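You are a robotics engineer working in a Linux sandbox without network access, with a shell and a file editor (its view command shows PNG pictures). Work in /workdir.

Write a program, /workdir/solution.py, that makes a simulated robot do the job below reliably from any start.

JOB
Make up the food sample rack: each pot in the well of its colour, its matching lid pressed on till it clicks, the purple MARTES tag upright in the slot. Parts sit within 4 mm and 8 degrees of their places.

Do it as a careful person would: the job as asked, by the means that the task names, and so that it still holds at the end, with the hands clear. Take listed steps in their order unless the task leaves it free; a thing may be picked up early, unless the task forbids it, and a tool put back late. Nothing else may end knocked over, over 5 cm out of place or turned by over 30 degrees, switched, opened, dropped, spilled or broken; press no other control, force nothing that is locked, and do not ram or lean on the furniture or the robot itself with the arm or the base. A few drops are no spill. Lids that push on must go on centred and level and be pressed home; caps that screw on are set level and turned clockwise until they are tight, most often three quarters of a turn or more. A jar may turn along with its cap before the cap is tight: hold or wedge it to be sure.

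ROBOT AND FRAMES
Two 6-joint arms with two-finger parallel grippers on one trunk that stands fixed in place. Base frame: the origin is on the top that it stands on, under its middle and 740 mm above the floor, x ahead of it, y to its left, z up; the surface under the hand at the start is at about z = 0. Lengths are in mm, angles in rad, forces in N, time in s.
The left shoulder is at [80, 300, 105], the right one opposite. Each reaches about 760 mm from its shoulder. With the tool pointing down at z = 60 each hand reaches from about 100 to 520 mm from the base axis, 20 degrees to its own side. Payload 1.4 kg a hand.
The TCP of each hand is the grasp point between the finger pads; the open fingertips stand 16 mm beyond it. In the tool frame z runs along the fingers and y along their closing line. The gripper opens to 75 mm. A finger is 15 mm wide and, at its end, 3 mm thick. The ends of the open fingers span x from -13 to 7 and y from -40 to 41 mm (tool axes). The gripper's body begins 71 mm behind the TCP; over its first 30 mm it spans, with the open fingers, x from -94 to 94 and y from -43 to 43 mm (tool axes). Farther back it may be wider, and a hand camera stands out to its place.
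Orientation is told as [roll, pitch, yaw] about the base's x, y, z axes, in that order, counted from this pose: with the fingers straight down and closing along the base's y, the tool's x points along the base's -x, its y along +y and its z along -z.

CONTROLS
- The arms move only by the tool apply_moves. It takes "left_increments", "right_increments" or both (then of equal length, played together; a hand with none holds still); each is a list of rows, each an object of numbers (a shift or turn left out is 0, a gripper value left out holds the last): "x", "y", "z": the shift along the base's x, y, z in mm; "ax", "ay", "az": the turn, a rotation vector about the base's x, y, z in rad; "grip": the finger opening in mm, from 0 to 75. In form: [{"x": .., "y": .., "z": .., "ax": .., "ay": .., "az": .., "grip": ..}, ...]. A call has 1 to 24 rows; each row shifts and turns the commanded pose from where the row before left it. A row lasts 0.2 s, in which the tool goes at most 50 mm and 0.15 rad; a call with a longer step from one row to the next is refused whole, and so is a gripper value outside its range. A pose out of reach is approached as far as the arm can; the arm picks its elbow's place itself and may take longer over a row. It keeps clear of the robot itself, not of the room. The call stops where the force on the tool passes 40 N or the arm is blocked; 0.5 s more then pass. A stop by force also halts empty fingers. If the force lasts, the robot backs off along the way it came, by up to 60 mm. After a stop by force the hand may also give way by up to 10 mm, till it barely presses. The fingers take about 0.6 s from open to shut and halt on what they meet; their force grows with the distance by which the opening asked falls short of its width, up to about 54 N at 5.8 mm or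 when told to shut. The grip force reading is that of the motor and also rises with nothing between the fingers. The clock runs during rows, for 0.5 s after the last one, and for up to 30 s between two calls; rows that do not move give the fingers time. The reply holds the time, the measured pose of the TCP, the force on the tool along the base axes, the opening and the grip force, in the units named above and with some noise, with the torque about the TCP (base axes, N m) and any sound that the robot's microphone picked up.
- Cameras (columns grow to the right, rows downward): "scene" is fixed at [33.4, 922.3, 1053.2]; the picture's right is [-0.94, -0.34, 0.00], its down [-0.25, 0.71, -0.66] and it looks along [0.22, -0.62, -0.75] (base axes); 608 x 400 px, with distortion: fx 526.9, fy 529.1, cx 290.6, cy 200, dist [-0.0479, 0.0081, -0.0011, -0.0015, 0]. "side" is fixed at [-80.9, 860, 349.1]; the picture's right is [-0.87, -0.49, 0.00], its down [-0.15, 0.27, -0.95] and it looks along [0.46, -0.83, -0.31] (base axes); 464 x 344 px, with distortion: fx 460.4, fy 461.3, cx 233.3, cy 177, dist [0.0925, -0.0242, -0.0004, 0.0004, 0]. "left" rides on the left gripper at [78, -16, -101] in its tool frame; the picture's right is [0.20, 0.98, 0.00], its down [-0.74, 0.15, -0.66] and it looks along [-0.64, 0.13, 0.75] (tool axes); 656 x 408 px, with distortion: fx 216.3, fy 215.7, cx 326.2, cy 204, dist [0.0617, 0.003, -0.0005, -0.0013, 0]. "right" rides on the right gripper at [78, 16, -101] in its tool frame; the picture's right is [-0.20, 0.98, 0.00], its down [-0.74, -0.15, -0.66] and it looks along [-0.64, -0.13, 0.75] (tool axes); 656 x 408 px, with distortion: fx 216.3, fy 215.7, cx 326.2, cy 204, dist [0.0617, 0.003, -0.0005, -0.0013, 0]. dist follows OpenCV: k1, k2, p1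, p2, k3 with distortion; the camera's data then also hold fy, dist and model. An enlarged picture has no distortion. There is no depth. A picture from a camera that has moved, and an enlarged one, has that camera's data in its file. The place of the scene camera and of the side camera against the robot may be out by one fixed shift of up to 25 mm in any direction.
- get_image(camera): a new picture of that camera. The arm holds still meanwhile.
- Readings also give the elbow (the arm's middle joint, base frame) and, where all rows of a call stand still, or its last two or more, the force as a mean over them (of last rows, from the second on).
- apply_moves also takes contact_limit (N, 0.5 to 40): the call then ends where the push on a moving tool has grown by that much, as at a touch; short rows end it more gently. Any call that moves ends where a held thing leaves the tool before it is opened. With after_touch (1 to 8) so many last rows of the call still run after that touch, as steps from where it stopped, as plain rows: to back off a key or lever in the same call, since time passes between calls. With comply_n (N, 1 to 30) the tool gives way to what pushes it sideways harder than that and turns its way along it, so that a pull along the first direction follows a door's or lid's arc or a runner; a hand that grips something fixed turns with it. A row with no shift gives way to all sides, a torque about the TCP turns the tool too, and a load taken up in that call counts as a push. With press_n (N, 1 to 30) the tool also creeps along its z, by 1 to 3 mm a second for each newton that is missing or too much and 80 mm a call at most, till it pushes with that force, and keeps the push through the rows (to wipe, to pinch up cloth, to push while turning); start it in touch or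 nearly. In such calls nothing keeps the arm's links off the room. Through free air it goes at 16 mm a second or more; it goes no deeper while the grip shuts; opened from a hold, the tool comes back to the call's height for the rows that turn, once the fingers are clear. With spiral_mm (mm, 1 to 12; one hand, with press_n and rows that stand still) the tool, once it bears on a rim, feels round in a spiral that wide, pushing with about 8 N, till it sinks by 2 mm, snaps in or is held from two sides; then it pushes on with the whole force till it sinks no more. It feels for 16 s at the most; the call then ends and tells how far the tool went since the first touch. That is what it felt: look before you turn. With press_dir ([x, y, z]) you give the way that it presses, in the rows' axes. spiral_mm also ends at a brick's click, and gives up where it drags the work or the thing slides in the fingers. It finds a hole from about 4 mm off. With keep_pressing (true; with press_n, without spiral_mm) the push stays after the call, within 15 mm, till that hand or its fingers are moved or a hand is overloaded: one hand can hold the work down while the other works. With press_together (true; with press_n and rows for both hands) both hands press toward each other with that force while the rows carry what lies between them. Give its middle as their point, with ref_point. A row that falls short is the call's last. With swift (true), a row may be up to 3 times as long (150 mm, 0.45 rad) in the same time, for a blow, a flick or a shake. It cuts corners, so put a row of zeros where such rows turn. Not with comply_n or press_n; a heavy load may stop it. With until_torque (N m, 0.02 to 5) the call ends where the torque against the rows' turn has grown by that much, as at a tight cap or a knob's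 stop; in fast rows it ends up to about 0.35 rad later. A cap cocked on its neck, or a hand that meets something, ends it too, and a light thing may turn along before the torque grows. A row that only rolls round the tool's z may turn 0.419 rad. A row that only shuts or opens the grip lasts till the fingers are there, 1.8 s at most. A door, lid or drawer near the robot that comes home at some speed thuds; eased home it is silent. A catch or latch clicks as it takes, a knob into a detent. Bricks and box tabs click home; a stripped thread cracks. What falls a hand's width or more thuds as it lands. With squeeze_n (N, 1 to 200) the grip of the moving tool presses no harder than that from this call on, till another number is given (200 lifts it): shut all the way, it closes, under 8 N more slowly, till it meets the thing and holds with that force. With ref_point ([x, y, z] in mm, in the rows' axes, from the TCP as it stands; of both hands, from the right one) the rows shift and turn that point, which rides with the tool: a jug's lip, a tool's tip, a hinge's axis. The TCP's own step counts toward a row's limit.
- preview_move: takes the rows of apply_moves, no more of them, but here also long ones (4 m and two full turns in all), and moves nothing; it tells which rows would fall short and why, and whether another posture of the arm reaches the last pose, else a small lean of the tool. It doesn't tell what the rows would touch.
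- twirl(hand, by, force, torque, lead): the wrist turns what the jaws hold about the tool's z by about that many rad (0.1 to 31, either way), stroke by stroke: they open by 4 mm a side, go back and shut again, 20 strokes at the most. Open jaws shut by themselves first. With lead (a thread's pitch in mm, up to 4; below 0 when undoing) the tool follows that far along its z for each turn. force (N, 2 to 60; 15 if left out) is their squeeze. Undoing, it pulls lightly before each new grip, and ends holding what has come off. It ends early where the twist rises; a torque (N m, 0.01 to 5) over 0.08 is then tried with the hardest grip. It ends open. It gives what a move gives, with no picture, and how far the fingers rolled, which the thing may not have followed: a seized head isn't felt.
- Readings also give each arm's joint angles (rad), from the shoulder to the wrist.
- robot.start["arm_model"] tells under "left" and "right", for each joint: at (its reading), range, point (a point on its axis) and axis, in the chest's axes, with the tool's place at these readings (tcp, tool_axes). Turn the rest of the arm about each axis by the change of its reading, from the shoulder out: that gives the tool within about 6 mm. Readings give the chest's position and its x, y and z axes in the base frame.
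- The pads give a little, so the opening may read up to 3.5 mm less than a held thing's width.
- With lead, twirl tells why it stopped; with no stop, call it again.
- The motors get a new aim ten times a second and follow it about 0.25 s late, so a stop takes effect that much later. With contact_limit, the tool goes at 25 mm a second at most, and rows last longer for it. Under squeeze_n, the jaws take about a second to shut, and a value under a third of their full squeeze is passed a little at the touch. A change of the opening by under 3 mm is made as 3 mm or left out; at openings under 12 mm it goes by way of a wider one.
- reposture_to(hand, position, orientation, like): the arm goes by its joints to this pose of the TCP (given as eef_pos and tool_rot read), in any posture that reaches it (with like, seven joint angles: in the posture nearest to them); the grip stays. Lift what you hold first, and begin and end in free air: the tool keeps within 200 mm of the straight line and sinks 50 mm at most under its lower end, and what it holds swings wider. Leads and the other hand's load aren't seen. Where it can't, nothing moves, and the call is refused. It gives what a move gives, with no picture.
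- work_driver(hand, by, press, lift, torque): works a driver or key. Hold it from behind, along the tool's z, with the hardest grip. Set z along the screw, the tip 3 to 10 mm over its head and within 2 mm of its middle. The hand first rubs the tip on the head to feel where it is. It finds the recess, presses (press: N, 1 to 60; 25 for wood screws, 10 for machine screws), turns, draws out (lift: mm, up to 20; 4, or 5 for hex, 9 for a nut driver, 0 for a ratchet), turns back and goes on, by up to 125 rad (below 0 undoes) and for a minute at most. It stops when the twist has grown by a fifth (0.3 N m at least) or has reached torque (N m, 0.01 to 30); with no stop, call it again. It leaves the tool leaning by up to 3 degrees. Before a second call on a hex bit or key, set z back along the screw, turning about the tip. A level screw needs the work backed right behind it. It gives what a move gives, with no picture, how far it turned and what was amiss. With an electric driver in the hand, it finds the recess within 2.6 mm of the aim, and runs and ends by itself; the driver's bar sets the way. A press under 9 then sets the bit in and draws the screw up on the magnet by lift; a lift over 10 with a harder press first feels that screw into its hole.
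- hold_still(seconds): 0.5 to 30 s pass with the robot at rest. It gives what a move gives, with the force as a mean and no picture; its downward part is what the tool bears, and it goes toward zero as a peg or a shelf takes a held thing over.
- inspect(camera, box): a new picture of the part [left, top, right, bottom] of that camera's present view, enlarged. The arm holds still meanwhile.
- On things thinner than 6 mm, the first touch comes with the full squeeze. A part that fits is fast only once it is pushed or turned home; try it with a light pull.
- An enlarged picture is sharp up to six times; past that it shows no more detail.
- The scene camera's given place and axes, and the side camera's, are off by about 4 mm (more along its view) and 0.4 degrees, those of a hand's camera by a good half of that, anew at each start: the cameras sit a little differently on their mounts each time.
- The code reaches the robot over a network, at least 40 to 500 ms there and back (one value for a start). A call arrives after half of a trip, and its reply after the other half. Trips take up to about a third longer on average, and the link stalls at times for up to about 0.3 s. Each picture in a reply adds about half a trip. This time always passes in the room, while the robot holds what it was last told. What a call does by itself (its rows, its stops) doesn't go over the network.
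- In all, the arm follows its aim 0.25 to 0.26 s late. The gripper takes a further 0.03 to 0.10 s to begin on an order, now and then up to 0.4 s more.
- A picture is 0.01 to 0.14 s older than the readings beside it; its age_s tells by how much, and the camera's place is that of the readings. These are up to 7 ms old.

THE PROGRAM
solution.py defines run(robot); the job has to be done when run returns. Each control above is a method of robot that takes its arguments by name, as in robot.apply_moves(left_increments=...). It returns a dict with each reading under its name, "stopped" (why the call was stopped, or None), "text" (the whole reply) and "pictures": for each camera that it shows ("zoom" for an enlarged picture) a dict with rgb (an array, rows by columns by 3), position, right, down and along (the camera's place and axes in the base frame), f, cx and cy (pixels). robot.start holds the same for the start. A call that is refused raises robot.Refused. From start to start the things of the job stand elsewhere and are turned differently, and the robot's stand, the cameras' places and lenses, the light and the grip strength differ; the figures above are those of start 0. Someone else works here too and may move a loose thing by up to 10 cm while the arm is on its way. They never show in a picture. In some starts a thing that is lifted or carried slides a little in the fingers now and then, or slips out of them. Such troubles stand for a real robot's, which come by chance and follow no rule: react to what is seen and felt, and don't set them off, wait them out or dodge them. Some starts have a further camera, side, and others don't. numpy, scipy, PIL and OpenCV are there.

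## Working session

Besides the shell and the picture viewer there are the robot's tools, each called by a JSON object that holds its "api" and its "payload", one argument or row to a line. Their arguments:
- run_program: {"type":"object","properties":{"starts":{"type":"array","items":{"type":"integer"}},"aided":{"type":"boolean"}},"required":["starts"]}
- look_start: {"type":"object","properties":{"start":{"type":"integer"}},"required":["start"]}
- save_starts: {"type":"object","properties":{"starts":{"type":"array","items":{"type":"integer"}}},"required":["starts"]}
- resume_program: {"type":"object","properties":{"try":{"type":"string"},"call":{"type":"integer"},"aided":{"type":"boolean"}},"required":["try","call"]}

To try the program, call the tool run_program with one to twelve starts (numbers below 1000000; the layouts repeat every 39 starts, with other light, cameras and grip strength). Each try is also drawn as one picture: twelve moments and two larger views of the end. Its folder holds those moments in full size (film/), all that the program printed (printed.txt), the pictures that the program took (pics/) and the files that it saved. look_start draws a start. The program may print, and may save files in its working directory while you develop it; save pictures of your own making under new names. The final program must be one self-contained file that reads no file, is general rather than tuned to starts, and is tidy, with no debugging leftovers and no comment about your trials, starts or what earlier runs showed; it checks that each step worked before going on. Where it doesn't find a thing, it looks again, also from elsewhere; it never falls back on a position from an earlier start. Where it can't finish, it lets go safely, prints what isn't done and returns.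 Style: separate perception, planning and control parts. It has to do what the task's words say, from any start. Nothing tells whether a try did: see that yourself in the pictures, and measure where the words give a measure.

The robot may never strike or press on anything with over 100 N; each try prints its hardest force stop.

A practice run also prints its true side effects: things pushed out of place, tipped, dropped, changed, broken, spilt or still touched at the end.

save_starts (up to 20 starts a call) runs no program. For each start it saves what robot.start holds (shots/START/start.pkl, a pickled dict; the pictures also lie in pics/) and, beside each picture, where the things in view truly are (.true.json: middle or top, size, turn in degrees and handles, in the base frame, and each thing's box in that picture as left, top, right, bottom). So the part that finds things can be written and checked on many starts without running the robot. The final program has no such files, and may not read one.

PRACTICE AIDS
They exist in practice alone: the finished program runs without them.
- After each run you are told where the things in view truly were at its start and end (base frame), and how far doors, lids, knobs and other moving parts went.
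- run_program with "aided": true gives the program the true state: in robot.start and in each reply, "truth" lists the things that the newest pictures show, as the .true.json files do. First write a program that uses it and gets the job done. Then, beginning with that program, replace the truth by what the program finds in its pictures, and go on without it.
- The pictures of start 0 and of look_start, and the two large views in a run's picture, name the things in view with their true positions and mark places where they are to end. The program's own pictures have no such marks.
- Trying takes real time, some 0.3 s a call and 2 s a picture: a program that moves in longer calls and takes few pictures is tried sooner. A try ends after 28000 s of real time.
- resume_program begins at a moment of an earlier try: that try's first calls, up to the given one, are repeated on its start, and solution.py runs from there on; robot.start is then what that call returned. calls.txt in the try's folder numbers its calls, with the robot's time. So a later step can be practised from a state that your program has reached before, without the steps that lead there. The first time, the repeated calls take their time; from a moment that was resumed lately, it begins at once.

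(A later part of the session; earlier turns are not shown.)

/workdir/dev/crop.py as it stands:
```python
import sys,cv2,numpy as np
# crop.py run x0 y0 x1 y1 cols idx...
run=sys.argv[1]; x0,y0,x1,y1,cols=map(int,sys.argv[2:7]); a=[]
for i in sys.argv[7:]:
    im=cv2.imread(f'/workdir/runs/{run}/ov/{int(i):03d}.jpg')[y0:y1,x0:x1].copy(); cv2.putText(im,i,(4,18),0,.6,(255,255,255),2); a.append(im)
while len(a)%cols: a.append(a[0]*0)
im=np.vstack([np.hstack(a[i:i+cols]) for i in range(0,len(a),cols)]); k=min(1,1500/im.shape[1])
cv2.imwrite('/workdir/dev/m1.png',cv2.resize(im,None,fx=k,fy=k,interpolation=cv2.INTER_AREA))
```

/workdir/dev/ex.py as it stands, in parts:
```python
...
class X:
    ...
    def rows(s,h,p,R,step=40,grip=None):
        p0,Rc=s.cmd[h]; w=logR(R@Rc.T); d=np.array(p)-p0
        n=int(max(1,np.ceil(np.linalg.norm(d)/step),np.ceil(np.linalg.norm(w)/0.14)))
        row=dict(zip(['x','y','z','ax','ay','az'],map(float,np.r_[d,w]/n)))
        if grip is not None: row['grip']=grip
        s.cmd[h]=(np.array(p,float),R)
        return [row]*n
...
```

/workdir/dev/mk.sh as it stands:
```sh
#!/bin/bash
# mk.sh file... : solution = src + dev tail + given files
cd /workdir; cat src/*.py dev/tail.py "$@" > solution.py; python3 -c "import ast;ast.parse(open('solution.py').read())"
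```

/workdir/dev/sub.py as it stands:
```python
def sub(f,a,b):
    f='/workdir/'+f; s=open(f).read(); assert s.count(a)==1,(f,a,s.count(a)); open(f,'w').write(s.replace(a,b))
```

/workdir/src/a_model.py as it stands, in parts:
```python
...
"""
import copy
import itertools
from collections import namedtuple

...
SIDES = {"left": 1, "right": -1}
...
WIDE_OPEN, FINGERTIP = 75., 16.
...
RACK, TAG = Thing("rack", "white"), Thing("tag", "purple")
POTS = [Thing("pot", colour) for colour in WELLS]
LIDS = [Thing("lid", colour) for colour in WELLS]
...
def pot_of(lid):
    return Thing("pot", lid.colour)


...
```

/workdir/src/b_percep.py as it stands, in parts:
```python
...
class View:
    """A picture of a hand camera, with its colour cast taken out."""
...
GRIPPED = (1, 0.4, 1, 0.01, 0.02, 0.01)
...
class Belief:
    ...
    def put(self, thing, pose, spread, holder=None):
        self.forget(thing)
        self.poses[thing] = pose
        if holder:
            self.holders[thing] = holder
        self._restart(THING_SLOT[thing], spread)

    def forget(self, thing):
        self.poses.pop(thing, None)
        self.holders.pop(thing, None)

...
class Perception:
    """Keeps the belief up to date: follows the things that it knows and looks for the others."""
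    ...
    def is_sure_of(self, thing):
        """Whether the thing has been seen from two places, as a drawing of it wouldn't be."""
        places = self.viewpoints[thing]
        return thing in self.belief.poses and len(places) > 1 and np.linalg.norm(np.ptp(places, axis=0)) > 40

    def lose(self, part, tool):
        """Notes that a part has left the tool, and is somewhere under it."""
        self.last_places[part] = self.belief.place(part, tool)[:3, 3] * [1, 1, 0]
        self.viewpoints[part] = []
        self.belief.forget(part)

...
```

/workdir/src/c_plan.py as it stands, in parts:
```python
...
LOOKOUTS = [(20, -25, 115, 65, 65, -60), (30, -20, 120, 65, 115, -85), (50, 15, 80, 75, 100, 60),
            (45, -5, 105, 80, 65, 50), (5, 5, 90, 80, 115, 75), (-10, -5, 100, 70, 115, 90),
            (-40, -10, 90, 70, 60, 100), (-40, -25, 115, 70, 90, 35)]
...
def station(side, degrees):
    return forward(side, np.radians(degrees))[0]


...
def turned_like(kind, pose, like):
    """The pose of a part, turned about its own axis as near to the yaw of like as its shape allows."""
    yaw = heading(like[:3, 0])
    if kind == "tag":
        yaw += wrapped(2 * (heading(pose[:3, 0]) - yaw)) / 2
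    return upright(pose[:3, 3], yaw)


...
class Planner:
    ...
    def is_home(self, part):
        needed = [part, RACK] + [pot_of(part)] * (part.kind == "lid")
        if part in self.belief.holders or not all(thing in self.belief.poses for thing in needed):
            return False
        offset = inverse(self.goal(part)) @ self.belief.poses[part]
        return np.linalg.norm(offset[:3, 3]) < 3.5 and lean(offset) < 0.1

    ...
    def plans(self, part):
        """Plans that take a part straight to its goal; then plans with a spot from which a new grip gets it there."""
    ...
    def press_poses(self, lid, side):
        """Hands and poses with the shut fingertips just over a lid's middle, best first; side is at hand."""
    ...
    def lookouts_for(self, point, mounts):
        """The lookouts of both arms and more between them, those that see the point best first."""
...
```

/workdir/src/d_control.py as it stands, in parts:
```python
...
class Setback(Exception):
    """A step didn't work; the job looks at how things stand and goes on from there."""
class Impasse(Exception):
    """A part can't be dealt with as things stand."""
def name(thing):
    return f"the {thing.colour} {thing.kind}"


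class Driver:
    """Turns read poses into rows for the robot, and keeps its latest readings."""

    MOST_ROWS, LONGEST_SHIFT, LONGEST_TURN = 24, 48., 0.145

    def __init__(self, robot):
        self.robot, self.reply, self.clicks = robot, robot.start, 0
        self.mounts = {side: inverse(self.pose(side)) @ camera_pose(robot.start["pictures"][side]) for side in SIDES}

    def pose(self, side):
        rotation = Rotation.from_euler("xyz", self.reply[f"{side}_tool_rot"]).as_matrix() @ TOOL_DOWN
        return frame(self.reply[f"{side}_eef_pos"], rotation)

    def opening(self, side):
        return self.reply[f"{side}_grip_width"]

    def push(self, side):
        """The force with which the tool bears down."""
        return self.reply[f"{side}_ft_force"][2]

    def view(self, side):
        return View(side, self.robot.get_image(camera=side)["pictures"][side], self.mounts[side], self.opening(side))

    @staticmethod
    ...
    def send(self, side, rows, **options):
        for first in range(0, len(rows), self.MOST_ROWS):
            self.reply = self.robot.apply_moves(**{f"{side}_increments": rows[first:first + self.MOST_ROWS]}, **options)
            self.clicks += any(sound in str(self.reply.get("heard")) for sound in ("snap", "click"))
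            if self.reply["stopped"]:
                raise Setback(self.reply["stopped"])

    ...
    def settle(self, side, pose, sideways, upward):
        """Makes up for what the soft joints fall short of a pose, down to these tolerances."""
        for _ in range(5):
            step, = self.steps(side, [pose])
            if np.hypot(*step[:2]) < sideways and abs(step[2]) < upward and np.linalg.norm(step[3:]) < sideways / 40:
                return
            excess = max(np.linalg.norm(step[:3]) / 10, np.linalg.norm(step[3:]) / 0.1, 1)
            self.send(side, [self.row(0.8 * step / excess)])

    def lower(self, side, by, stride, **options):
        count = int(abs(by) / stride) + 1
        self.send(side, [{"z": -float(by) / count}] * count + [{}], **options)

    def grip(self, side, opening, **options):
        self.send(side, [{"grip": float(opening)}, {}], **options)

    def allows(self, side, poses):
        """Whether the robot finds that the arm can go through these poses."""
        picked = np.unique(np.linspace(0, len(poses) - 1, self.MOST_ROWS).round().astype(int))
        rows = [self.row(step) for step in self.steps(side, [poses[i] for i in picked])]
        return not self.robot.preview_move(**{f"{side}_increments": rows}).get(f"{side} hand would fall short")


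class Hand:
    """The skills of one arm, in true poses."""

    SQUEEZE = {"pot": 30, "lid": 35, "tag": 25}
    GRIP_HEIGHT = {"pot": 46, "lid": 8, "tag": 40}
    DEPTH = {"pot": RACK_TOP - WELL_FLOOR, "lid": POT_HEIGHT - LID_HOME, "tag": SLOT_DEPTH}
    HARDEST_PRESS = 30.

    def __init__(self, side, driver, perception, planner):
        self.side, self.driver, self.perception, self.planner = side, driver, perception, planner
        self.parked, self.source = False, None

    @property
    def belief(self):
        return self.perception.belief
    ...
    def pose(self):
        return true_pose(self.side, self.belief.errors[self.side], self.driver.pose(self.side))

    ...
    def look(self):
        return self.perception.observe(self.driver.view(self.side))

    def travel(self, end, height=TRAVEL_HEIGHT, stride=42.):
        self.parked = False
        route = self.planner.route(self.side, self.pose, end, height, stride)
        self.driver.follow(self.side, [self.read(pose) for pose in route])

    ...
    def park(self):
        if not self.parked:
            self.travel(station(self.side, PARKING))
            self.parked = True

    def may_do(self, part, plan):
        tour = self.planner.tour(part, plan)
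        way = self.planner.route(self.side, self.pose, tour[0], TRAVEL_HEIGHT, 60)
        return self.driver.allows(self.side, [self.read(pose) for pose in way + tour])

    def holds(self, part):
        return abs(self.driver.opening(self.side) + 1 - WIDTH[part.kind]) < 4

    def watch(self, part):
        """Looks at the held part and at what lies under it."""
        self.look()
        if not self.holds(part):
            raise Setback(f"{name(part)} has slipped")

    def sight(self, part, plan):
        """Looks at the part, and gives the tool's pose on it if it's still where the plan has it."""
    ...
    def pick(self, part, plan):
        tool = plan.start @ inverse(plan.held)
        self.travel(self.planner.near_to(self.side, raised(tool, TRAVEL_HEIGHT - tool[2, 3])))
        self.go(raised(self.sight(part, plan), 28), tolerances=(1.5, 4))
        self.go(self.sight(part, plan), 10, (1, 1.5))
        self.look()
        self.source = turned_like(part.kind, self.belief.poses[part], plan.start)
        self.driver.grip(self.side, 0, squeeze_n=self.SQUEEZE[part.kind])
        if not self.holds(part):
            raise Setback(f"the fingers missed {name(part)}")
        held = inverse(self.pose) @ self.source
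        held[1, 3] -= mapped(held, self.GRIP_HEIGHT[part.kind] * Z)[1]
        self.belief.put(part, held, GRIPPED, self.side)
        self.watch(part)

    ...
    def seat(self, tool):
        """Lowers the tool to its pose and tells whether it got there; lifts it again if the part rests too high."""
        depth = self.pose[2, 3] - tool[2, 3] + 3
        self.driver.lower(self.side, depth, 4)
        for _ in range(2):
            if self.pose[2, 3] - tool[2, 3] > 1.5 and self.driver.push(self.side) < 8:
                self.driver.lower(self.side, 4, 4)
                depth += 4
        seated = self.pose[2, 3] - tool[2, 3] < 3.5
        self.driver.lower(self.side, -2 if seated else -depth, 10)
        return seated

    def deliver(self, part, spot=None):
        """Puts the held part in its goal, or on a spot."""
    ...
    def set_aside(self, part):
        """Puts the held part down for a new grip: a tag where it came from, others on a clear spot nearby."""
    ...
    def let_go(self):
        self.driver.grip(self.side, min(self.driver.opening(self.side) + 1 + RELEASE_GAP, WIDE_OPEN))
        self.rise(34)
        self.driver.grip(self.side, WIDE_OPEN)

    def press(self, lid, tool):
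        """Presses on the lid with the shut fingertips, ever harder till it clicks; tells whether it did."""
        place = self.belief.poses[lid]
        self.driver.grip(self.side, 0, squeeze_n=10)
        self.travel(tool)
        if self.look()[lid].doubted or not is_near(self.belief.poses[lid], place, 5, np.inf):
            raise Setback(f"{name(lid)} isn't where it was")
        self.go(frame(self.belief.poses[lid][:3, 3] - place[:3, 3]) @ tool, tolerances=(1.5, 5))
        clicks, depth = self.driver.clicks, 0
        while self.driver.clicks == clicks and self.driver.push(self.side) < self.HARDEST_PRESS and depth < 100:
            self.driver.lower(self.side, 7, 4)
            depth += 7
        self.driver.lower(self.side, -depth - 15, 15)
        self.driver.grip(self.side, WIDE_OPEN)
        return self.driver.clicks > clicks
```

```bash
cd /workdir/dev && python3 - <<'E'
from sub import sub
f='src/d_control.py'
sub(f,'''        self.belief.put(part, held, GRIPPED, self.side)
        self.watch(part)''','''        self.belief.put(part, held, GRIPPED, self.side)''')
sub(f,'''    def view(self, side):
        return View(side, self.robot.get_image(camera=side)["pictures"][side], self.mounts[side], self.opening(side))
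''','''    def call(self, control, **arguments):
        try:
            return control(**arguments)
        except self.robot.Refused as refusal:
            raise Setback(str(refusal)) from refusal

    def view(self, side):
        picture = self.call(self.robot.get_image, camera=side)["pictures"][side]
        return View(side, picture, self.mounts[side], self.opening(side))
''')
sub(f,'''            self.reply = self.robot.apply_moves(**{f"{side}_increments": rows[first:first + self.MOST_ROWS]}, **options)
''','''            options[f"{side}_increments"] = rows[first:first + self.MOST_ROWS]
            self.reply = self.call(self.robot.apply_moves, **options)
''')
sub(f,'''        return not self.robot.preview_move(**{f"{side}_increments": rows}).get(f"{side} hand would fall short")''',
'''        preview = self.call(self.robot.preview_move, **{f"{side}_increments": rows})
        return not preview.get(f"{side} hand would fall short")''')
sub(f,'''                return
            excess =''','''                return
            if step[2] < -upward and self.push(side) > self.TOUCH:
                raise Setback("the hand has come down on something")
            excess =''')
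sub(f,'''    MOST_ROWS, LONGEST_SHIFT, LONGEST_TURN = 24, 48., 0.145
''','''    MOST_ROWS, LONGEST_SHIFT, LONGEST_TURN = 24, 48., 0.145
    TOUCH = 8.  # a push that the joints' friction doesn't account for
''')
sub(f,'self.driver.push(self.side) < 8:','self.driver.push(self.side) < Driver.TOUCH:')
sub(f,'HARDEST_PRESS = 30.','FIRM_PRESS, HARDEST_PRESS, DEEPEST_PRESS = 18., 32., 100.')
sub(f,'''        self.look()
        self.source = turned_like(part.kind, self.belief.poses[part], plan.start)
''','''        self.source = self.sight(part, plan) @ plan.held
''')
sub(f,'''        depth = self.pose[2, 3] - tool[2, 3] + 3
''','''        depth, clicks = self.pose[2, 3] - tool[2, 3] + 3, self.driver.clicks
''')
sub(f,'seated = self.pose[2, 3] - tool[2, 3] < 3.5','seated = self.pose[2, 3] - tool[2, 3] < 3.5 or self.driver.clicks > clicks')
sub(f,'''    def press(self, lid, tool):
        """Presses on the lid with the shut fingertips, ever harder till it clicks; tells whether it did."""''','''    def press(self, lid, tool, has_clicked):
        """Presses on the lid with the shut fingertips: firmly, and ever harder till it has clicked."""''')
sub(f,'''        while self.driver.clicks == clicks and self.driver.push(self.side) < self.HARDEST_PRESS and depth < 100:
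            self.driver.lower(self.side, 7, 4)
            depth += 7
''','''        while depth < self.DEEPEST_PRESS:
            enough = self.FIRM_PRESS if has_clicked or self.driver.clicks > clicks else self.HARDEST_PRESS
            if self.driver.push(self.side) > enough:
                break
            self.driver.lower(self.side, 9, 4)
            depth += 9
''')
sub(f,'''        self.driver.grip(self.side, WIDE_OPEN)
        return self.driver.clicks > clicks
''','''        self.driver.grip(self.side, WIDE_OPEN)
''')
sub('src/a_model.py','import copy\n','import contextlib\nimport copy\n')
sub('src/a_model.py','from collections import namedtuple','from collections import Counter, namedtuple')
E
cd /workdir && cat > src/e_job.py <<'E'


# ======================================================================================================
# The job
# ======================================================================================================

class Job:
    PARTS = [*POTS, *LIDS, TAG]
    ROUNDS, STEPS = 3, 10
    TABLE_MIDDLE = np.array([340., 0., 0.])

    def __init__(self, robot):
        self.driver, self.perception = Driver(robot), Perception()
        self.planner = Planner(self.perception)
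        self.hands = {side: Hand(side, self.driver, self.perception, self.planner) for side in SIDES}
        self.busy = self.hands["left"]
        self.unvisited = list(itertools.product(SIDES, LOOKOUTS))
        self.unchecked, self.clicked, self.presses = set(), set(), Counter()

    @property
    def belief(self):
        return self.perception.belief

    def take_hand(self, side):
        """The hand of this side, once the other one is out of its way."""
        for hand in self.hands.values():
            if hand.side != side:
                self.busy = hand
                hand.park()
        self.busy = self.hands[side]
        return self.busy

    def look_from(self, side, lookout):
        hand = self.take_hand(side)
        hand.travel(station(side, lookout))
        return hand.look()

    def survey(self):
        while self.unvisited:
            self.look_from(*self.unvisited.pop())

    def locate(self, thing):
        """Where there is doubt about a thing, looks for it from one place after another till it is seen."""
        if thing not in self.unchecked and self.perception.is_sure_of(thing):
            return
        doubts = 0
        place = self.perception.last_places.get(thing, self.TABLE_MIDDLE)
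        for side, lookout in self.planner.lookouts_for(place, self.driver.mounts):
            support = self.look_from(side, lookout)[thing]
            if support.confirmed and self.perception.is_sure_of(thing):
                self.unchecked.discard(thing)
                return
            doubts += support.doubted
            if support.doubted and doubts > 2:
                self.belief.forget(thing)
        raise Impasse(f"{name(thing)} can't be found")

    def check(self, part):
        if not self.busy.look()[part].confirmed:
            self.unchecked.add(part)

    def move(self, part):
        for plan, spot in self.planner.plans(part):
            hand = self.take_hand(plan.side)
            if hand.may_do(part, plan):
                self.presses[part] = 0
                hand.pick(part, plan)
                hand.deliver(part, spot)
                return self.check(part)
        raise Impasse(f"there is no way to bring {name(part)} to its place")

    def fasten(self, lid):
        options = self.planner.press_poses(lid, self.busy.side)
        if not options:
            raise Impasse(f"there is no way to press {name(lid)}")
        side, tool = options[0]
        self.take_hand(side).press(lid, tool, lid in self.clicked)
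        self.presses[lid] += 1

    def is_done(self, part):
        fast = part.kind != "lid" or (part in self.clicked and self.presses[part] > 0)
        return fast and part not in self.unchecked and self.planner.is_home(part)

    def advance(self, part):
        """Takes the next step that the part needs. A lid that two presses don't get home is put on anew."""
        self.survey()
        self.locate(RACK)
        if part.kind == "lid" and not self.is_done(pot_of(part)):
            raise Impasse(f"{name(pot_of(part))} isn't in its well")
        self.locate(part)
        if not self.planner.is_home(part) or self.presses[part] >= 2:
            self.move(part)
        elif part.kind == "lid":
            self.fasten(part)

    def recover(self, part):
        """Frees the hand after a setback."""
        hand = self.busy
        if part in self.belief.holders and hand.holds(part):
            with contextlib.suppress(Setback):
                hand.set_aside(part)
        if part in self.belief.holders:
            self.perception.lose(part, hand.pose)
        with contextlib.suppress(Setback):
            hand.let_go()
            self.check(part)

    def complete(self, part):
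        for _ in range(self.STEPS):
            if self.is_done(part):
                return
            clicks = self.driver.clicks
            try:
                self.advance(part)
            except Setback as setback:
                print(f"Setback: {setback}.")
                self.recover(part)
            if self.driver.clicks > clicks:
                self.clicked.add(part)

    def run(self):
        for part in self.PARTS * self.ROUNDS:
            try:
                self.complete(part)
            except Impasse as impasse:
                print(f"Put off: {impasse}.")
        for hand in self.hands.values():
            with contextlib.suppress(Setback):
                hand.park()
        undone = [name(part) for part in self.PARTS if not self.is_done(part)]
        print(f"Not done: {', '.join(undone)}." if undone else "The rack is made up.")


def run(robot):
    Job(robot).run()
E
cat > dev/sum.sh <<'E'
#!/bin/bash
# sum.sh RUNPREFIX : events per start
for d in $(ls -d /workdir/runs/$1_start* | sort -V); do f=$d/log.txt; [ -f $f ] || f=$d/printed.txt
echo "--- $(basename $d): snaps $(grep -c "'snap'" $f) $(grep -E "^Setback|^Put off|^Not done|made up|Traceback|Error" $f | sed -E 's/; the commanded.*//; s/Setback: //' | cut -c1-110 | uniq -c | sed -E 's/^ +1 //; s/^ +//' | tr '\n' '|')"
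grep -h "TRUTH" $f | awk '$NF>4' | head -${2:-4}; done
E
chmod +x dev/sum.sh; dev/mk.sh
```

```text
(no output)
```

{"api": "run_program", "payload": {
  "starts": [9,10,11,12,13,15,16,17,18,19,20,22],
  "aided": true
}}

```text
start 9: the program ran to its end; ended at 469 s after 376 calls; force stops 0; side effects: none; picture: runs/014_start9/film.png
truly, at the start (base frame, mm): sample rack middle [298.0, -27.0, 22.0], turned -103.0 degrees; lentil sample middle [506.0, 493.0, 29.0], turned 19.0 degrees; fish sample middle [300.0, 476.0, 29.0], turned -129.0 degrees; meat sample middle [357.0, 178.0, 29.0], turned 92.0 degrees; spinach sample middle [161.0, 182.0, 29.0], turned -101.0 degrees; custard sample middle [430.0, 341.0, 29.0], turned -134.0 degrees; tuesday tag middle [442.0, -50.0, 32.0], turned -91.0 degrees; sample lid middle [145.0, -225.0, 7.0], turned -11.0 degrees; sample lid middle [322.0, -408.0, 7.0], turned -153.0 degrees; sample lid middle [304.0, -292.0, 7.0], turned 92.0 degrees; sample lid middle [526.0, -133.0, 7.0], turned -88.0 degrees; sample lid middle [466.0, -236.0, 7.0], turned 128.0 degrees; monday tag middle [444.0, 120.0, 32.0], turned -91.0 degrees; thursday tag middle [443.0, 35.0, 32.0], turned -91.0 degrees; tag holder middle [443.0, 35.0, 12.0], turned -91.0 degrees; pot box middle [730.0, -480.0, 65.0], turned -98.0 degrees
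truly, at the end (base frame, mm): sample rack middle [298.0, -27.0, 22.0], turned -103.0 degrees; lentil sample middle [356.0, 42.0, 37.0], turned -43.0 degrees; fish sample middle [336.0, -35.0, 37.0], turned 148.0 degrees; meat sample middle [319.0, -115.0, 37.0], turned 57.0 degrees; spinach sample middle [278.0, 60.0, 37.0], turned -118.0 degrees; custard sample middle [259.0, -18.0, 37.0], turned 164.0 degrees; tuesday tag middle [241.0, -96.0, 52.0], turned -104.0 degrees; sample lid middle [356.0, 42.0, 62.0], turned 91.0 degrees; sample lid middle [336.0, -35.0, 62.0], turned -89.0 degrees; sample lid middle [319.0, -115.0, 62.0], turned 125.0 degrees; sample lid middle [278.0, 60.0, 62.0], turned -50.0 degrees; sample lid middle [259.0, -18.0, 62.0], turned 157.0 degrees

start 10: the program ran to its end; ended at 613 s after 460 calls; force stops 0; side effects: none; picture: runs/014_start10/film.png
truly, at the start (base frame, mm): sample rack middle [269.0, 93.0, 22.0], turned -14.0 degrees; lentil sample middle [411.0, 550.0, 29.0], turned -31.0 degrees; fish sample middle [273.0, 416.0, 29.0], turned 8.0 degrees; meat sample middle [566.0, 473.0, 29.0], turned 136.0 degrees; spinach sample middle [233.0, 289.0, 29.0], turned -172.0 degrees; custard sample middle [317.0, 319.0, 29.0], turned -162.0 degrees; tuesday tag middle [522.0, 101.0, 32.0], turned -83.0 degrees; sample lid middle [466.0, -84.0, 7.0], turned 91.0 degrees; sample lid middle [436.0, -172.0, 7.0], turned 52.0 degrees; sample lid middle [254.0, -125.0, 7.0], turned -58.0 degrees; sample lid middle [553.0, -80.0, 7.0], turned 89.0 degrees; sample lid middle [217.0, -244.0, 7.0], turned -93.0 degrees; monday tag middle [500.0, 269.0, 32.0], turned -83.0 degrees; thursday tag middle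 [511.0, 185.0, 32.0], turned -83.0 degrees; tag holder middle [511.0, 185.0, 12.0], turned -83.0 degrees; leaflet middle [716.0, 166.0, 133.0], turned -87.0 degrees
truly, at the end (base frame, mm): sample rack middle [269.0, 93.0, 22.0], turned -14.0 degrees; lentil sample middle [201.0, 153.0, 37.0], turned -110.0 degrees; fish sample middle [279.0, 133.0, 37.0], turned -77.0 degrees; meat sample middle [356.0, 112.0, 37.0], turned 85.0 degrees; spinach sample middle [181.0, 75.0, 37.0], turned 117.0 degrees; custard sample middle [259.0, 56.0, 37.0], turned 145.0 degrees; tuesday tag middle [336.0, 35.0, 52.0], turned 166.0 degrees; sample lid middle [201.0, 153.0, 62.0], turned 146.0 degrees; sample lid middle [279.0, 133.0, 62.0], turned 110.0 degrees; sample lid middle [356.0, 112.0, 62.0], turned -25.0 degrees; sample lid middle [181.0, 75.0, 62.0], turned 131.0 degrees; sample lid middle [259.0, 56.0, 62.0], turned -36.0 degrees; monday tag middle [500.0, 269.0, 32.0], turned -83.0 degrees

start 11: the program ran to its end; ended at 594 s after 370 calls; force stops 0; side effects: none; picture: runs/014_start11/film.png
truly, at the start (base frame, mm): sample rack middle [364.0, 59.0, 22.0], turned -91.0 degrees; lentil sample middle [247.0, 416.0, 29.0], turned -85.0 degrees; fish sample middle [256.0, 293.0, 29.0], turned 115.0 degrees; meat sample middle [502.0, 445.0, 29.0], turned 62.0 degrees; spinach sample middle [218.0, 144.0, 29.0], turned 99.0 degrees; custard sample middle [468.0, 341.0, 29.0], turned -164.0 degrees; tuesday tag middle [499.0, -15.0, 32.0], turned -89.0 degrees; sample lid middle [352.0, -132.0, 7.0], turned 109.0 degrees; sample lid middle [494.0, -184.0, 7.0], turned 136.0 degrees; sample lid middle [422.0, -303.0, 7.0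], turned 42.0 degrees; sample lid middle [195.0, -189.0, 7.0], turned -73.0 degrees; sample lid middle [150.0, -67.0, 7.0], turned -39.0 degrees; monday tag middle [497.0, 155.0, 32.0], turned -89.0 degrees; thursday tag middle [498.0, 70.0, 32.0], turned -89.0 degrees; tag holder middle [498.0, 70.0, 12.0], turned -89.0 degrees; leaflet middle [678.0, 168.0, 133.0], turned -80.0 degrees
truly, at the end (base frame, mm): sample rack middle [364.0, 59.0, 22.0], turned -91.0 degrees; lentil sample middle [406.0, 138.0, 37.0], turned -145.0 degrees; fish sample middle [405.0, 60.0, 37.0], turned 83.0 degrees; meat sample middle [404.0, -20.0, 37.0], turned -1.0 degrees; spinach sample middle [325.0, 140.0, 37.0], turned 114.0 degrees; custard sample middle [324.0, 60.0, 37.0], turned 143.0 degrees; tuesday tag middle [323.0, -20.0, 52.0], turned -91.0 degrees; sample lid middle [406.0, 138.0, 62.0], turned 140.0 degrees; sample lid middle [405.0, 60.0, 62.0], turned 169.0 degrees; sample lid middle [404.0, -20.0, 62.0], turned 98.0 degrees; sample lid middle [325.0, 140.0, 62.0], turned -30.0 degrees; sample lid middle [324.0, 60.0, 62.0], turned -5.0 degrees

start 12: the program ran to its end; ended at 500 s after 363 calls; force stops 0; side effects: none; picture: runs/014_start12/film.png
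truly, at the start (base frame, mm): sample rack middle [352.0, 0.0, 22.0], turned -91.0 degrees; lentil sample middle [373.0, 353.0, 29.0], turned 156.0 degrees; fish sample middle [200.0, -47.0, 29.0], turned 102.0 degrees; meat sample middle [171.0, 192.0, 29.0], turned -4.0 degrees; spinach sample middle [550.0, 306.0, 29.0], turned -168.0 degrees; custard sample middle [516.0, 126.0, 29.0], turned 157.0 degrees; tuesday tag middle [534.0, -157.0, 32.0], turned -88.0 degrees; sample lid middle [411.0, -339.0, 7.0], turned -38.0 degrees; sample lid middle [249.0, -395.0, 7.0], turned 102.0 degrees; sample lid middle [155.0, -201.0, 7.0], turned 60.0 degrees; sample lid middle [567.0, -263.0, 7.0], turned -52.0 degrees; sample lid middle [462.0, -182.0, 7.0], turned -4.0 degrees; thursday tag middle [531.0, -72.0, 32.0], turned -88.0 degrees; tag holder middle [531.0, -72.0, 12.0], turned -88.0 degrees; monday tag middle [528.0, 13.0, 32.0], turned -88.0 degrees; leaflet middle [703.0, 71.0, 133.0], turned -93.0 degrees
truly, at the end (base frame, mm): sample rack middle [352.0, 1.0, 22.0], turned -91.0 degrees; lentil sample middle [395.0, 80.0, 37.0], turned 111.0 degrees; fish sample middle [393.0, 1.0, 37.0], turned 128.0 degrees; meat sample middle [390.0, -81.0, 37.0], turned -48.0 degrees; spinach sample middle [314.0, 82.0, 37.0], turned 149.0 degrees; custard sample middle [313.0, 2.0, 37.0], turned 126.0 degrees; tuesday tag middle [310.0, -78.0, 52.0], turned -91.0 degrees; sample lid middle [395.0, 80.0, 62.0], turned 3.0 degrees; sample lid middle [393.0, 1.0, 62.0], turned 174.0 degrees; sample lid middle [390.0, -81.0, 62.0], turned 90.0 degrees; sample lid middle [314.0, 82.0, 63.0], turned 16.0 degrees; sample lid middle [313.0, 2.0, 62.0], turned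 31.0 degrees

start 13: the program ran to its end; ended at 1752 s after 1357 calls; force stops 0; side effects: none; picture: runs/014_start13/film.png
truly, at the start (base frame, mm): sample rack middle [324.0, 62.0, 22.0], turned -9.0 degrees; lentil sample middle [558.0, 350.0, 29.0], turned -169.0 degrees; fish sample middle [160.0, 250.0, 29.0], turned 50.0 degrees; meat sample middle [394.0, 364.0, 29.0], turned 8.0 degrees; spinach sample middle [154.0, 367.0, 29.0], turned 102.0 degrees; custard sample middle [547.0, 206.0, 29.0], turned -67.0 degrees; tuesday tag middle [501.0, -70.0, 32.0], turned -89.0 degrees; sample lid middle [216.0, -197.0, 7.0], turned 159.0 degrees; sample lid middle [233.0, -103.0, 7.0], turned 92.0 degrees; sample lid middle [260.0, -344.0, 7.0], turned -45.0 degrees; sample lid middle [497.0, -228.0, 7.0], turned -67.0 degrees; sample lid middle [334.0, -134.0, 7.0], turned 157.0 degrees; monday tag middle [497.0, 100.0, 32.0], turned -89.0 degrees; thursday tag middle [499.0, 15.0, 32.0], turned -89.0 degrees; tag holder middle [499.0, 15.0, 12.0], turned -89.0 degrees; pot box middle [730.0, -480.0, 65.0], turned -98.0 degrees
truly, at the end (base frame, mm): sample rack middle [324.0, 62.0, 22.0], turned -9.0 degrees; lentil sample middle [252.0, 114.0, 37.0], turned 141.0 degrees; fish sample middle [330.0, 100.0, 37.0], turned -4.0 degrees; meat sample middle [410.0, 89.0, 37.0], turned -38.0 degrees; spinach sample middle [238.0, 36.0, 37.0], turned -39.0 degrees; custard sample middle [318.0, 23.0, 37.0], turned -119.0 degrees; tuesday tag middle [396.0, 9.0, 52.0], turned -9.0 degrees; sample lid middle [252.0, 113.0, 63.0], turned -173.0 degrees; sample lid middle [330.0, 100.0, 62.0], turned 122.0 degrees; sample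 lid middle [410.0, 89.0, 63.0], turned 34.0 degrees; sample lid middle [238.0, 36.0, 62.0], turned -29.0 degrees; sample lid middle [318.0, 23.0, 62.0], turned -172.0 degrees

start 15: the program ran to its end; ended at 548 s after 379 calls; force stops 0; side effects: none; picture: runs/014_start15/film.png
truly, at the start (base frame, mm): sample rack middle [312.0, -171.0, 22.0], turned -129.0 degrees; lentil sample middle [414.0, 167.0, 29.0], turned 145.0 degrees; fish sample middle [454.0, 252.0, 29.0], turned -141.0 degrees; meat sample middle [328.0, 110.0, 29.0], turned -157.0 degrees; spinach sample middle [197.0, 142.0, 29.0], turned 177.0 degrees; custard sample middle [440.0, 63.0, 29.0], turned -28.0 degrees; tuesday tag middle [514.0, -212.0, 32.0], turned -107.0 degrees; sample lid middle [361.0, -436.0, 7.0], turned 171.0 degrees; sample lid middle [562.0, -369.0, 7.0], turned -178.0 degrees; sample lid middle [182.0, -456.0, 7.0], turned -36.0 degrees; sample lid middle [619.0, -477.0, 7.0], turned -89.0 degrees; sample lid middle [459.0, -484.0, 7.0], turned -143.0 degrees; thursday tag middle [539.0, -131.0, 32.0], turned -107.0 degrees; tag holder middle [539.0, -131.0, 12.0], turned -107.0 degrees; monday tag middle [564.0, -49.0, 32.0], turned -107.0 degrees; leaflet middle [714.0, -142.0, 133.0], turned -91.0 degrees
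truly, at the end (base frame, mm): sample rack middle [312.0, -171.0, 22.0], turned -129.0 degrees; lentil sample middle [394.0, -133.0, 37.0], turned 113.0 degrees; fish sample middle [344.0, -196.0, 37.0], turned -179.0 degrees; meat sample middle [293.0, -258.0, 37.0], turned 155.0 degrees; spinach sample middle [332.0, -84.0, 37.0], turned 142.0 degrees; custard sample middle [281.0, -145.0, 37.0], turned -75.0 degrees; tuesday tag middle [231.0, -207.0, 52.0], turned -129.0 degrees; sample lid middle [394.0, -133.0, 62.0], turned -136.0 degrees; sample lid middle [344.0, -196.0, 62.0], turned -149.0 degrees; sample lid middle [293.0, -258.0, 62.0], turned 30.0 degrees; sample lid middle [332.0, -84.0, 62.0], turned -31.0 degrees; sample lid middle [281.0, -145.0, 62.0], turned -65.0 degrees

start 16: the program ran to its end; ended at 461 s after 365 calls; force stops 0; side effects: none; picture: runs/014_start16/film.png
truly, at the start (base frame, mm): sample rack middle [216.0, -114.0, 22.0], turned -94.0 degrees; lentil sample middle [471.0, 90.0, 29.0], turned 3.0 degrees; fish sample middle [213.0, 240.0, 29.0], turned -151.0 degrees; meat sample middle [519.0, -362.0, 29.0], turned 118.0 degrees; spinach sample middle [310.0, 164.0, 29.0], turned 16.0 degrees; custard sample middle [508.0, 174.0, 29.0], turned 43.0 degrees; tuesday tag middle [500.0, -235.0, 32.0], turned -90.0 degrees; sample lid middle [204.0, -590.0, 7.0], turned -30.0 degrees; sample lid middle [397.0, -397.0, 7.0], turned 119.0 degrees; sample lid middle [136.0, -450.0, 7.0], turned 5.0 degrees; sample lid middle [370.0, -205.0, 7.0], turned 43.0 degrees; sample lid middle [274.0, -436.0, 7.0], turned -69.0 degrees; thursday tag middle [500.0, -150.0, 32.0], turned -90.0 degrees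; tag holder middle [500.0, -150.0, 12.0], turned -90.0 degrees; monday tag middle [500.0, -65.0, 32.0], turned -90.0 degrees; steel pan middle [730.0, 380.0, 33.0], turned -87.0 degrees
truly, at the end (base frame, mm): sample rack middle [216.0, -114.0, 22.0], turned -94.0 degrees; lentil sample middle [261.0, -35.0, 37.0], turned -30.0 degrees; fish sample middle [255.0, -116.0, 37.0], turned 130.0 degrees; meat sample middle [250.0, -195.0, 37.0], turned 170.0 degrees; spinach sample middle [180.0, -31.0, 37.0], turned -42.0 degrees; custard sample middle [175.0, -110.0, 37.0], turned -34.0 degrees; tuesday tag middle [171.0, -190.0, 52.0], turned -94.0 degrees; sample lid middle [261.0, -35.0, 62.0], turned 87.0 degrees; sample lid middle [255.0, -116.0, 62.0], turned 178.0 degrees; sample lid middle [250.0, -195.0, 62.0], turned 125.0 degrees; sample lid middle [180.0, -31.0, 62.0], turned 76.0 degrees; sample lid middle [175.0, -110.0, 62.0], turned 7.0 degrees

start 17: the program ran to its end; ended at 713 s after 434 calls; force stops 0; side effects: none; picture: runs/014_start17/film.png
truly, at the start (base frame, mm): sample rack middle [327.0, -55.0, 22.0], turned -174.0 degrees; lentil sample middle [308.0, 272.0, 29.0], turned -108.0 degrees; fish sample middle [166.0, 145.0, 29.0], turned 83.0 degrees; meat sample middle [394.0, 191.0, 29.0], turned 91.0 degrees; spinach sample middle [325.0, 111.0, 29.0], turned -11.0 degrees; custard sample middle [484.0, 200.0, 29.0], turned 132.0 degrees; tuesday tag middle [500.0, -135.0, 32.0], turned -90.0 degrees; sample lid middle [197.0, -354.0, 7.0], turned 149.0 degrees; sample lid middle [384.0, -257.0, 7.0], turned -85.0 degrees; sample lid middle [475.0, -327.0, 7.0], turned 75.0 degrees; sample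 lid middle [318.0, -341.0, 7.0], turned 79.0 degrees; sample lid middle [488.0, -237.0, 7.0], turned -168.0 degrees; thursday tag middle [500.0, -50.0, 32.0], turned -90.0 degrees; tag holder middle [500.0, -50.0, 12.0], turned -90.0 degrees; monday tag middle [500.0, 35.0, 32.0], turned -90.0 degrees; leaflet middle [715.0, -107.0, 133.0], turned -92.0 degrees
truly, at the end (base frame, mm): sample rack middle [328.0, -55.0, 22.0], turned -174.0 degrees; lentil sample middle [412.0, -85.0, 37.0], turned -149.0 degrees; fish sample middle [332.0, -95.0, 37.0], turned 44.0 degrees; meat sample middle [252.0, -103.0, 37.0], turned 44.0 degrees; spinach sample middle [403.0, -5.0, 37.0], turned -16.0 degrees; custard sample middle [324.0, -16.0, 37.0], turned 109.0 degrees; tuesday tag middle [244.0, -24.0, 52.0], turned 7.0 degrees; sample lid middle [412.0, -85.0, 62.0], turned -125.0 degrees; sample lid middle [333.0, -95.0, 63.0], turned -55.0 degrees; sample lid middle [252.0, -103.0, 62.0], turned 125.0 degrees; sample lid middle [403.0, -5.0, 62.0], turned 136.0 degrees; sample lid middle [324.0, -16.0, 62.0], turned -128.0 degrees

start 18: the program ran to its end; ended at 539 s after 383 calls; force stops 0; side effects: none; picture: runs/014_start18/film.png
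truly, at the start (base frame, mm): sample rack middle [208.0, 35.0, 22.0], turned -169.0 degrees; lentil sample middle [513.0, 423.0, 29.0], turned 173.0 degrees; fish sample middle [156.0, 441.0, 29.0], turned 140.0 degrees; meat sample middle [413.0, 99.0, 29.0], turned 54.0 degrees; spinach sample middle [504.0, 345.0, 29.0], turned 28.0 degrees; custard sample middle [274.0, 266.0, 29.0], turned 65.0 degrees; tuesday tag middle [516.0, 29.0, 32.0], turned -102.0 degrees; sample lid middle [425.0, -36.0, 7.0], turned 39.0 degrees; sample lid middle [498.0, -142.0, 7.0], turned 151.0 degrees; sample lid middle [259.0, -322.0, 7.0], turned 86.0 degrees; sample lid middle [399.0, -329.0, 7.0], turned -118.0 degrees; sample lid middle [259.0, -163.0, 7.0], turned -80.0 degrees; monday tag middle [552.0, 195.0, 32.0], turned -102.0 degrees; thursday tag middle [534.0, 112.0, 32.0], turned -102.0 degrees; tag holder middle [534.0, 112.0, 12.0], turned -102.0 degrees; pot box middle [730.0, -480.0, 65.0], turned -98.0 degrees
truly, at the end (base frame, mm): sample rack middle [209.0, 35.0, 22.0], turned -169.0 degrees; lentil sample middle [296.0, 13.0, 37.0], turned 92.0 degrees; fish sample middle [218.0, -3.0, 37.0], turned -10.0 degrees; meat sample middle [138.0, -20.0, 37.0], turned 7.0 degrees; spinach sample middle [279.0, 92.0, 37.0], turned -23.0 degrees; custard sample middle [200.0, 76.0, 37.0], turned 2.0 degrees; tuesday tag middle [123.0, 59.0, 52.0], turned -169.0 degrees; sample lid middle [296.0, 13.0, 62.0], turned 56.0 degrees; sample lid middle [218.0, -3.0, 62.0], turned -167.0 degrees; sample lid middle [138.0, -20.0, 62.0], turned 152.0 degrees; sample lid middle [279.0, 92.0, 63.0], turned -52.0 degrees; sample lid middle [200.0, 76.0, 62.0],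 turned -44.0 degrees

start 19: the program ran to its end; ended at 486 s after 347 calls; force stops 0; side effects: none; picture: runs/014_start19/film.png
truly, at the start (base frame, mm): sample rack middle [281.0, -148.0, 22.0], turned -6.0 degrees; lentil sample middle [314.0, 187.0, 29.0], turned 68.0 degrees; fish sample middle [383.0, 27.0, 29.0], turned 17.0 degrees; meat sample middle [462.0, 130.0, 29.0], turned -63.0 degrees; spinach sample middle [80.0, -68.0, 29.0], turned -169.0 degrees; custard sample middle [320.0, -332.0, 29.0], turned 120.0 degrees; tuesday tag middle [515.0, -359.0, 32.0], turned -88.0 degrees; sample lid middle [124.0, -473.0, 7.0], turned -57.0 degrees; sample lid middle [169.0, -616.0, 7.0], turned -47.0 degrees; sample lid middle [198.0, -376.0, 7.0], turned 170.0 degrees; sample lid middle [481.0, -562.0, 7.0], turned 60.0 degrees; sample lid middle [294.0, -476.0, 7.0], turned 65.0 degrees; thursday tag middle [513.0, -274.0, 32.0], turned -88.0 degrees; tag holder middle [513.0, -274.0, 12.0], turned -88.0 degrees; monday tag middle [510.0, -189.0, 32.0], turned -88.0 degrees; leaflet middle [675.0, -205.0, 133.0], turned -84.0 degrees
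truly, at the end (base frame, mm): sample rack middle [281.0, -148.0, 22.0], turned -6.0 degrees; lentil sample middle [205.0, -99.0, 37.0], turned 22.0 degrees; fish sample middle [285.0, -108.0, 37.0], turned -3.0 degrees; meat sample middle [364.0, -116.0, 37.0], turned -93.0 degrees; spinach sample middle [198.0, -179.0, 37.0], turned 179.0 degrees; custard sample middle [277.0, -187.0, 37.0], turned 136.0 degrees; tuesday tag middle [357.0, -196.0, 52.0], turned -6.0 degrees; sample lid middle [205.0, -98.0, 63.0], turned 71.0 degrees; sample lid middle [285.0, -108.0, 62.0], turned 58.0 degrees; sample lid middle [364.0, -116.0, 62.0], turned -106.0 degrees; sample lid middle [198.0, -179.0, 62.0], turned 105.0 degrees; sample lid middle [277.0, -187.0, 62.0], turned 140.0 degrees

start 20: the program ran to its end; ended at 612 s after 396 calls; force stops 0; side effects: none; picture: runs/014_start20/film.png
truly, at the start (base frame, mm): sample rack middle [229.0, -57.0, 22.0], turned -13.0 degrees; lentil sample middle [343.0, 157.0, 29.0], turned -93.0 degrees; fish sample middle [562.0, 11.0, 29.0], turned 153.0 degrees; meat sample middle [360.0, 281.0, 29.0], turned -150.0 degrees; spinach sample middle [487.0, 167.0, 29.0], turned -138.0 degrees; custard sample middle [263.0, 148.0, 29.0], turned 7.0 degrees; tuesday tag middle [523.0, -268.0, 32.0], turned -80.0 degrees; sample lid middle [393.0, -243.0, 7.0], turned 62.0 degrees; sample lid middle [249.0, -495.0, 7.0], turned 107.0 degrees; sample lid middle [269.0, -258.0, 7.0], turned -176.0 degrees; sample lid middle [343.0, -408.0, 7.0], turned 145.0 degrees; sample lid middle [468.0, -498.0, 7.0], turned -114.0 degrees; thursday tag middle [508.0, -185.0, 32.0], turned -80.0 degrees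; tag holder middle [508.0, -185.0, 12.0], turned -80.0 degrees; monday tag middle [493.0, -101.0, 32.0], turned -80.0 degrees; leaflet middle [722.0, -163.0, 133.0], turned -91.0 degrees
truly, at the end (base frame, mm): sample rack middle [229.0, -57.0, 22.0], turned -13.0 degrees; lentil sample middle [160.0, -1.0, 37.0], turned -134.0 degrees; fish sample middle [238.0, -19.0, 37.0], turned -144.0 degrees; meat sample middle [316.0, -35.0, 37.0], turned 161.0 degrees; spinach sample middle [143.0, -78.0, 37.0], turned 162.0 degrees; custard sample middle [221.0, -95.0, 37.0], turned -10.0 degrees; tuesday tag middle [298.0, -114.0, 52.0], turned -13.0 degrees; sample lid middle [160.0, -1.0, 62.0], turned 124.0 degrees; sample lid middle [238.0, -19.0, 62.0], turned -165.0 degrees; sample lid middle [316.0, -35.0, 62.0], turned -144.0 degrees; sample lid middle [143.0, -78.0, 62.0], turned -124.0 degrees; sample lid middle [221.0, -95.0, 62.0], turned -36.0 degrees

start 22: the program ran to its end; ended at 548 s after 348 calls; force stops 0; side effects: none; picture: runs/014_start22/film.png
truly, at the start (base frame, mm): sample rack middle [299.0, 26.0, 22.0], turned -1.0 degrees; lentil sample middle [328.0, 309.0, 29.0], turned -83.0 degrees; fish sample middle [426.0, 422.0, 29.0], turned 112.0 degrees; meat sample middle [209.0, 237.0, 29.0], turned 162.0 degrees; spinach sample middle [381.0, 172.0, 29.0], turned -163.0 degrees; custard sample middle [334.0, 496.0, 29.0], turned -34.0 degrees; tuesday tag middle [470.0, 68.0, 32.0], turned -97.0 degrees; sample lid middle [221.0, -149.0, 7.0], turned 163.0 degrees; sample lid middle [292.0, -258.0, 7.0], turned -50.0 degrees; sample lid middle [463.0, -116.0, 7.0], turned -88.0 degrees; sample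 lid middle [449.0, -218.0, 7.0], turned -161.0 degrees; sample lid middle [440.0, -333.0, 7.0], turned -162.0 degrees; monday tag middle [490.0, 236.0, 32.0], turned -97.0 degrees; thursday tag middle [480.0, 152.0, 32.0], turned -97.0 degrees; tag holder middle [480.0, 152.0, 12.0], turned -97.0 degrees; leaflet middle [659.0, 88.0, 133.0], turned -85.0 degrees
truly, at the end (base frame, mm): sample rack middle [299.0, 26.0, 22.0], turned -1.0 degrees; lentil sample middle [220.0, 68.0, 37.0], turned -142.0 degrees; fish sample middle [301.0, 67.0, 37.0], turned 49.0 degrees; meat sample middle [381.0, 66.0, 37.0], turned 134.0 degrees; spinach sample middle [219.0, -12.0, 37.0], turned 156.0 degrees; custard sample middle [299.0, -14.0, 37.0], turned -108.0 degrees; tuesday tag middle [379.0, -15.0, 52.0], turned 179.0 degrees; sample lid middle [220.0, 68.0, 62.0], turned -173.0 degrees; sample lid middle [301.0, 67.0, 62.0], turned -3.0 degrees; sample lid middle [381.0, 66.0, 62.0], turned -62.0 degrees; sample lid middle [219.0, -12.0, 62.0], turned -110.0 degrees; sample lid middle [299.0, -14.0, 62.0], turned -105.0 degrees; monday tag middle [490.0, 236.0, 32.0], turned -97.0 degrees
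```

```bash
cd /workdir && dev/sum.sh 014
```

```text
--- 014_start9: snaps 5 The rack is made up.|
--- 014_start10: snaps 5 the blue pot isn't where it was.|4 the yellow lid isn't where it was.|The rack is made up.|
--- 014_start11: snaps 5 the yellow pot has been moved.|The rack is made up.|
--- 014_start12: snaps 5 The rack is made up.|
--- 014_start13: snaps 4 10 the orange lid isn't where it was.|the blue lid has been moved.|10 the red lid isn't where it was.|Put off: the green pot isn't in its well.|Put off: the yellow pot isn't in its well.|the purple tag isn't where it was.|the purple tag has been moved.|8 the purple tag isn't where it was.|the red pot isn't where it was.|the orange lid doesn't go in.|Put off: the orange pot isn't in its well.|the blue lid has been moved.|10 the red lid isn't where it was.|10 the green lid isn't where it was.|10 the purple tag isn't where it was.|3 the red lid isn't where it was.|the red lid doesn't go in.|Put off: the red lid can't be found.|5 the green lid isn't where it was.|Not done: the red pot, the red lid.|
    TRUTH sample lid [252.0, 116.0, 69.0] yaw -121.0 tilt 7
    TRUTH sample lid [252.0, 117.0, 69.0] yaw -121.0 tilt 9
    TRUTH sample lid [251.0, 116.0, 75.0] yaw -121.0 tilt 12
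    TRUTH sample lid [249.0, 118.0, 77.0] yaw -120.0 tilt 11
--- 014_start15: snaps 5 The rack is made up.|
--- 014_start16: snaps 5 The rack is made up.|
--- 014_start17: snaps 5 the green pot isn't where it was.|The rack is made up.|
--- 014_start18: snaps 5 The rack is made up.|
--- 014_start19: snaps 5 The rack is made up.|
--- 014_start20: snaps 5 stopped in row 5 (right hand): the held thing left the tool|The rack is made up.|
--- 014_start22: snaps 5 The rack is made up.|
```

```bash
cd /workdir && grep -nE "^ v|Setback|=====" runs/014_start13/log.txt | sed -E 's/ +play.*//' | cut -c1-130 | awk 'NR<=20 || (NR>=48 && NR<=75)'; echo; grep -B3 "Setback" runs/014_start10/log.txt | grep -E "^ v|Setback" | cut -c1-120
```

```text
1:===== the orange pot
4: v0 r
6: v1 r pbl:94 lor:83 lye:82
8: v2 r lor:0!
10: v3 r lor:0!
12: v4 r lor:0!
14: v5 r pbl:0! lor:0! lye:0!
16: v6 r pbl:11! lor:0! lye:0!
18: v7 r pbl:0!
21: v8 l
23: v9 l rwh:96 por:71 pbl:78 pye:78
25: v10 l pgr:87
27: v11 l por:89 pre:82 pgr:91
29: v12 l rwh:96 pbl:84 pgr:88 lor:94 lbl:98 lre:100 lye:90
31: v13 l rwh:99 pre:84 pye:89 lgr:100 lye:90 tpi:96 tte:79
33: v14 l rwh:98 por:88 pbl:81 pre:71 pgr:89 pye:86
35: v15 l rwh:96 pye:95 lor:100 lbl:100 lgr:100 lye:98 tpu:91 tpi:83 tte:54!
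38: v16 l por:88 pye:77
41: v17 l por:89 pye:97
44: v18 l por:85 pye:97
154: v42 l pye:89 tte:100
156: v43 l pye:91 tte:97
160: v44 l pye:85 tte:100
164: v45 l rwh:96 pbl:86 pre:80 pgr:72 pye:93 lor:100 lbl:98 lre:100 lgr:100 lye:97 tpu:100 tpi:98 tte:85  HELD [14.7 -0.  47.6] [
168: v46 l rwh:89 pbl:86 pre:79 pgr:84 pye:93 lor:100 lbl:100 lre:100 lgr:100 lye:100 tpi:100 tte:97  HELD [14.7 -0.  47.6] [-0.5 
175: v47 l rwh:88 pbl:93 pre:79 pgr:85 pye:93 lor:100 lbl:100 lre:100 lgr:100 lye:100 tpi:100 tte:97  HELD [14.8 -0.  47.6] [-0.2 
183: v48 l rwh:89 pbl:89 pre:84 pgr:82 pye:86 lor:100 lbl:100 lre:100 lgr:100 lye:100 tpi:100 tte:97
185:===== the orange lid
189: v49 r rwh:0! pbl:0! pre:0! pgr:0! pye:0! lor:0! lbl:0! lre:0! lgr:0! lye:0! tte:0!
190:Setback: the orange lid isn't where it was.
194: v50 r rwh:0! pbl:0! pre:0! pgr:0! pye:0! lor:0! lbl:0! lre:0! lgr:0! lye:0! tpi:0! tte:0!
195:===== the orange lid
197: v51 r rwh:0! por:0! pbl:0! pre:0! pgr:0! pye:0! lor:0! lbl:0! lgr:0! lye:0!
199: v52 r lor:0! lre:0! lgr:0! lye:0! tpi:0! tte:0!
201: v53 r rwh:0! por:0! pbl:12! pre:0! pgr:13! pye:0! lor:0! lbl:0! lre:0! lye:0! tpu:0! tpi:0! tte:0!
203: v54 r rwh:0! por:0! pbl:0! pre:0! pgr:0! pye:0! lbl:0! lre:0! lgr:0! lye:0! tpu:0! tpi:0! tte:0!
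205: v55 r rwh:0! por:0! pbl:0! pre:0! pgr:0! pye:0! lbl:0! lgr:0! lye:0! tpu:0! tpi:0! tte:0!
208: v56 l rwh:97 por:84 pbl:95 pgr:72 pye:76 lor:98 lbl:100 lre:100 lye:100
212: v57 r rwh:0! pbl:0! pre:0! pgr:0! pye:0! lor:0! lbl:0! lre:0! lgr:0! lye:0! tte:0!
213:Setback: the orange lid isn't where it was.
217: v58 r rwh:0! pbl:0! pre:0! pgr:0! pye:0! lor:0! lbl:0! lre:75 lgr:0! lye:0! tpi:0! tte:0!
218:===== the orange lid
220: v59 r rwh:0! por:0! pre:0! pgr:0! pye:0! lor:73 lbl:0! lre:40!
223: v60 r rwh:0! pbl:10! pre:0! pgr:0! pye:0! lor:27! lbl:0! lre:67 lgr:0! lye:0! tpu:0! tte:0!
224:Setback: the orange lid isn't where it was.
228: v61 r rwh:0! pbl:9! pre:0! pgr:0! pye:0! lor:24! lbl:0! lre:70 lgr:0! lye:0! tpu:0! tpi:0! tte:0!
229:===== the orange lid
231: v62 r rwh:0! por:9! pbl:6! pre:0! pgr:5! pye:0! lor:0! lbl:0! lre:8! lgr:0! lye:0! tpu:0! tpi:0! tte:0!

 v23 l pbl:0! pye:93 tte:98  play [-9 -1  2  3  1  0]
Setback: the blue pot isn't where it was.
 v87 r lye:10!  play [0 0 0 0 0 0]
Setback: the yellow lid isn't where it was.
 v89 r lye:52!  play [0 0 0 0 0 0]
Setback: the yellow lid isn't where it was.
 v91 r lye:68  play [ 0  4  9 -3  0  0]
 v92 r lye:44!  play [0 0 0 0 0 0]
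Setback: the yellow lid isn't where it was.
 v94 r lye:86  play [-4  4  8 -3  2  0]
 v95 r lye:54!  play [0 0 0 0 0 0]
Setback: the yellow lid isn't where it was.
```

```bash
cd /workdir && python3 dev/crop.py 014_start13 0 0 1312 816 2 0 1 2 49
```

```text
(no output)
```

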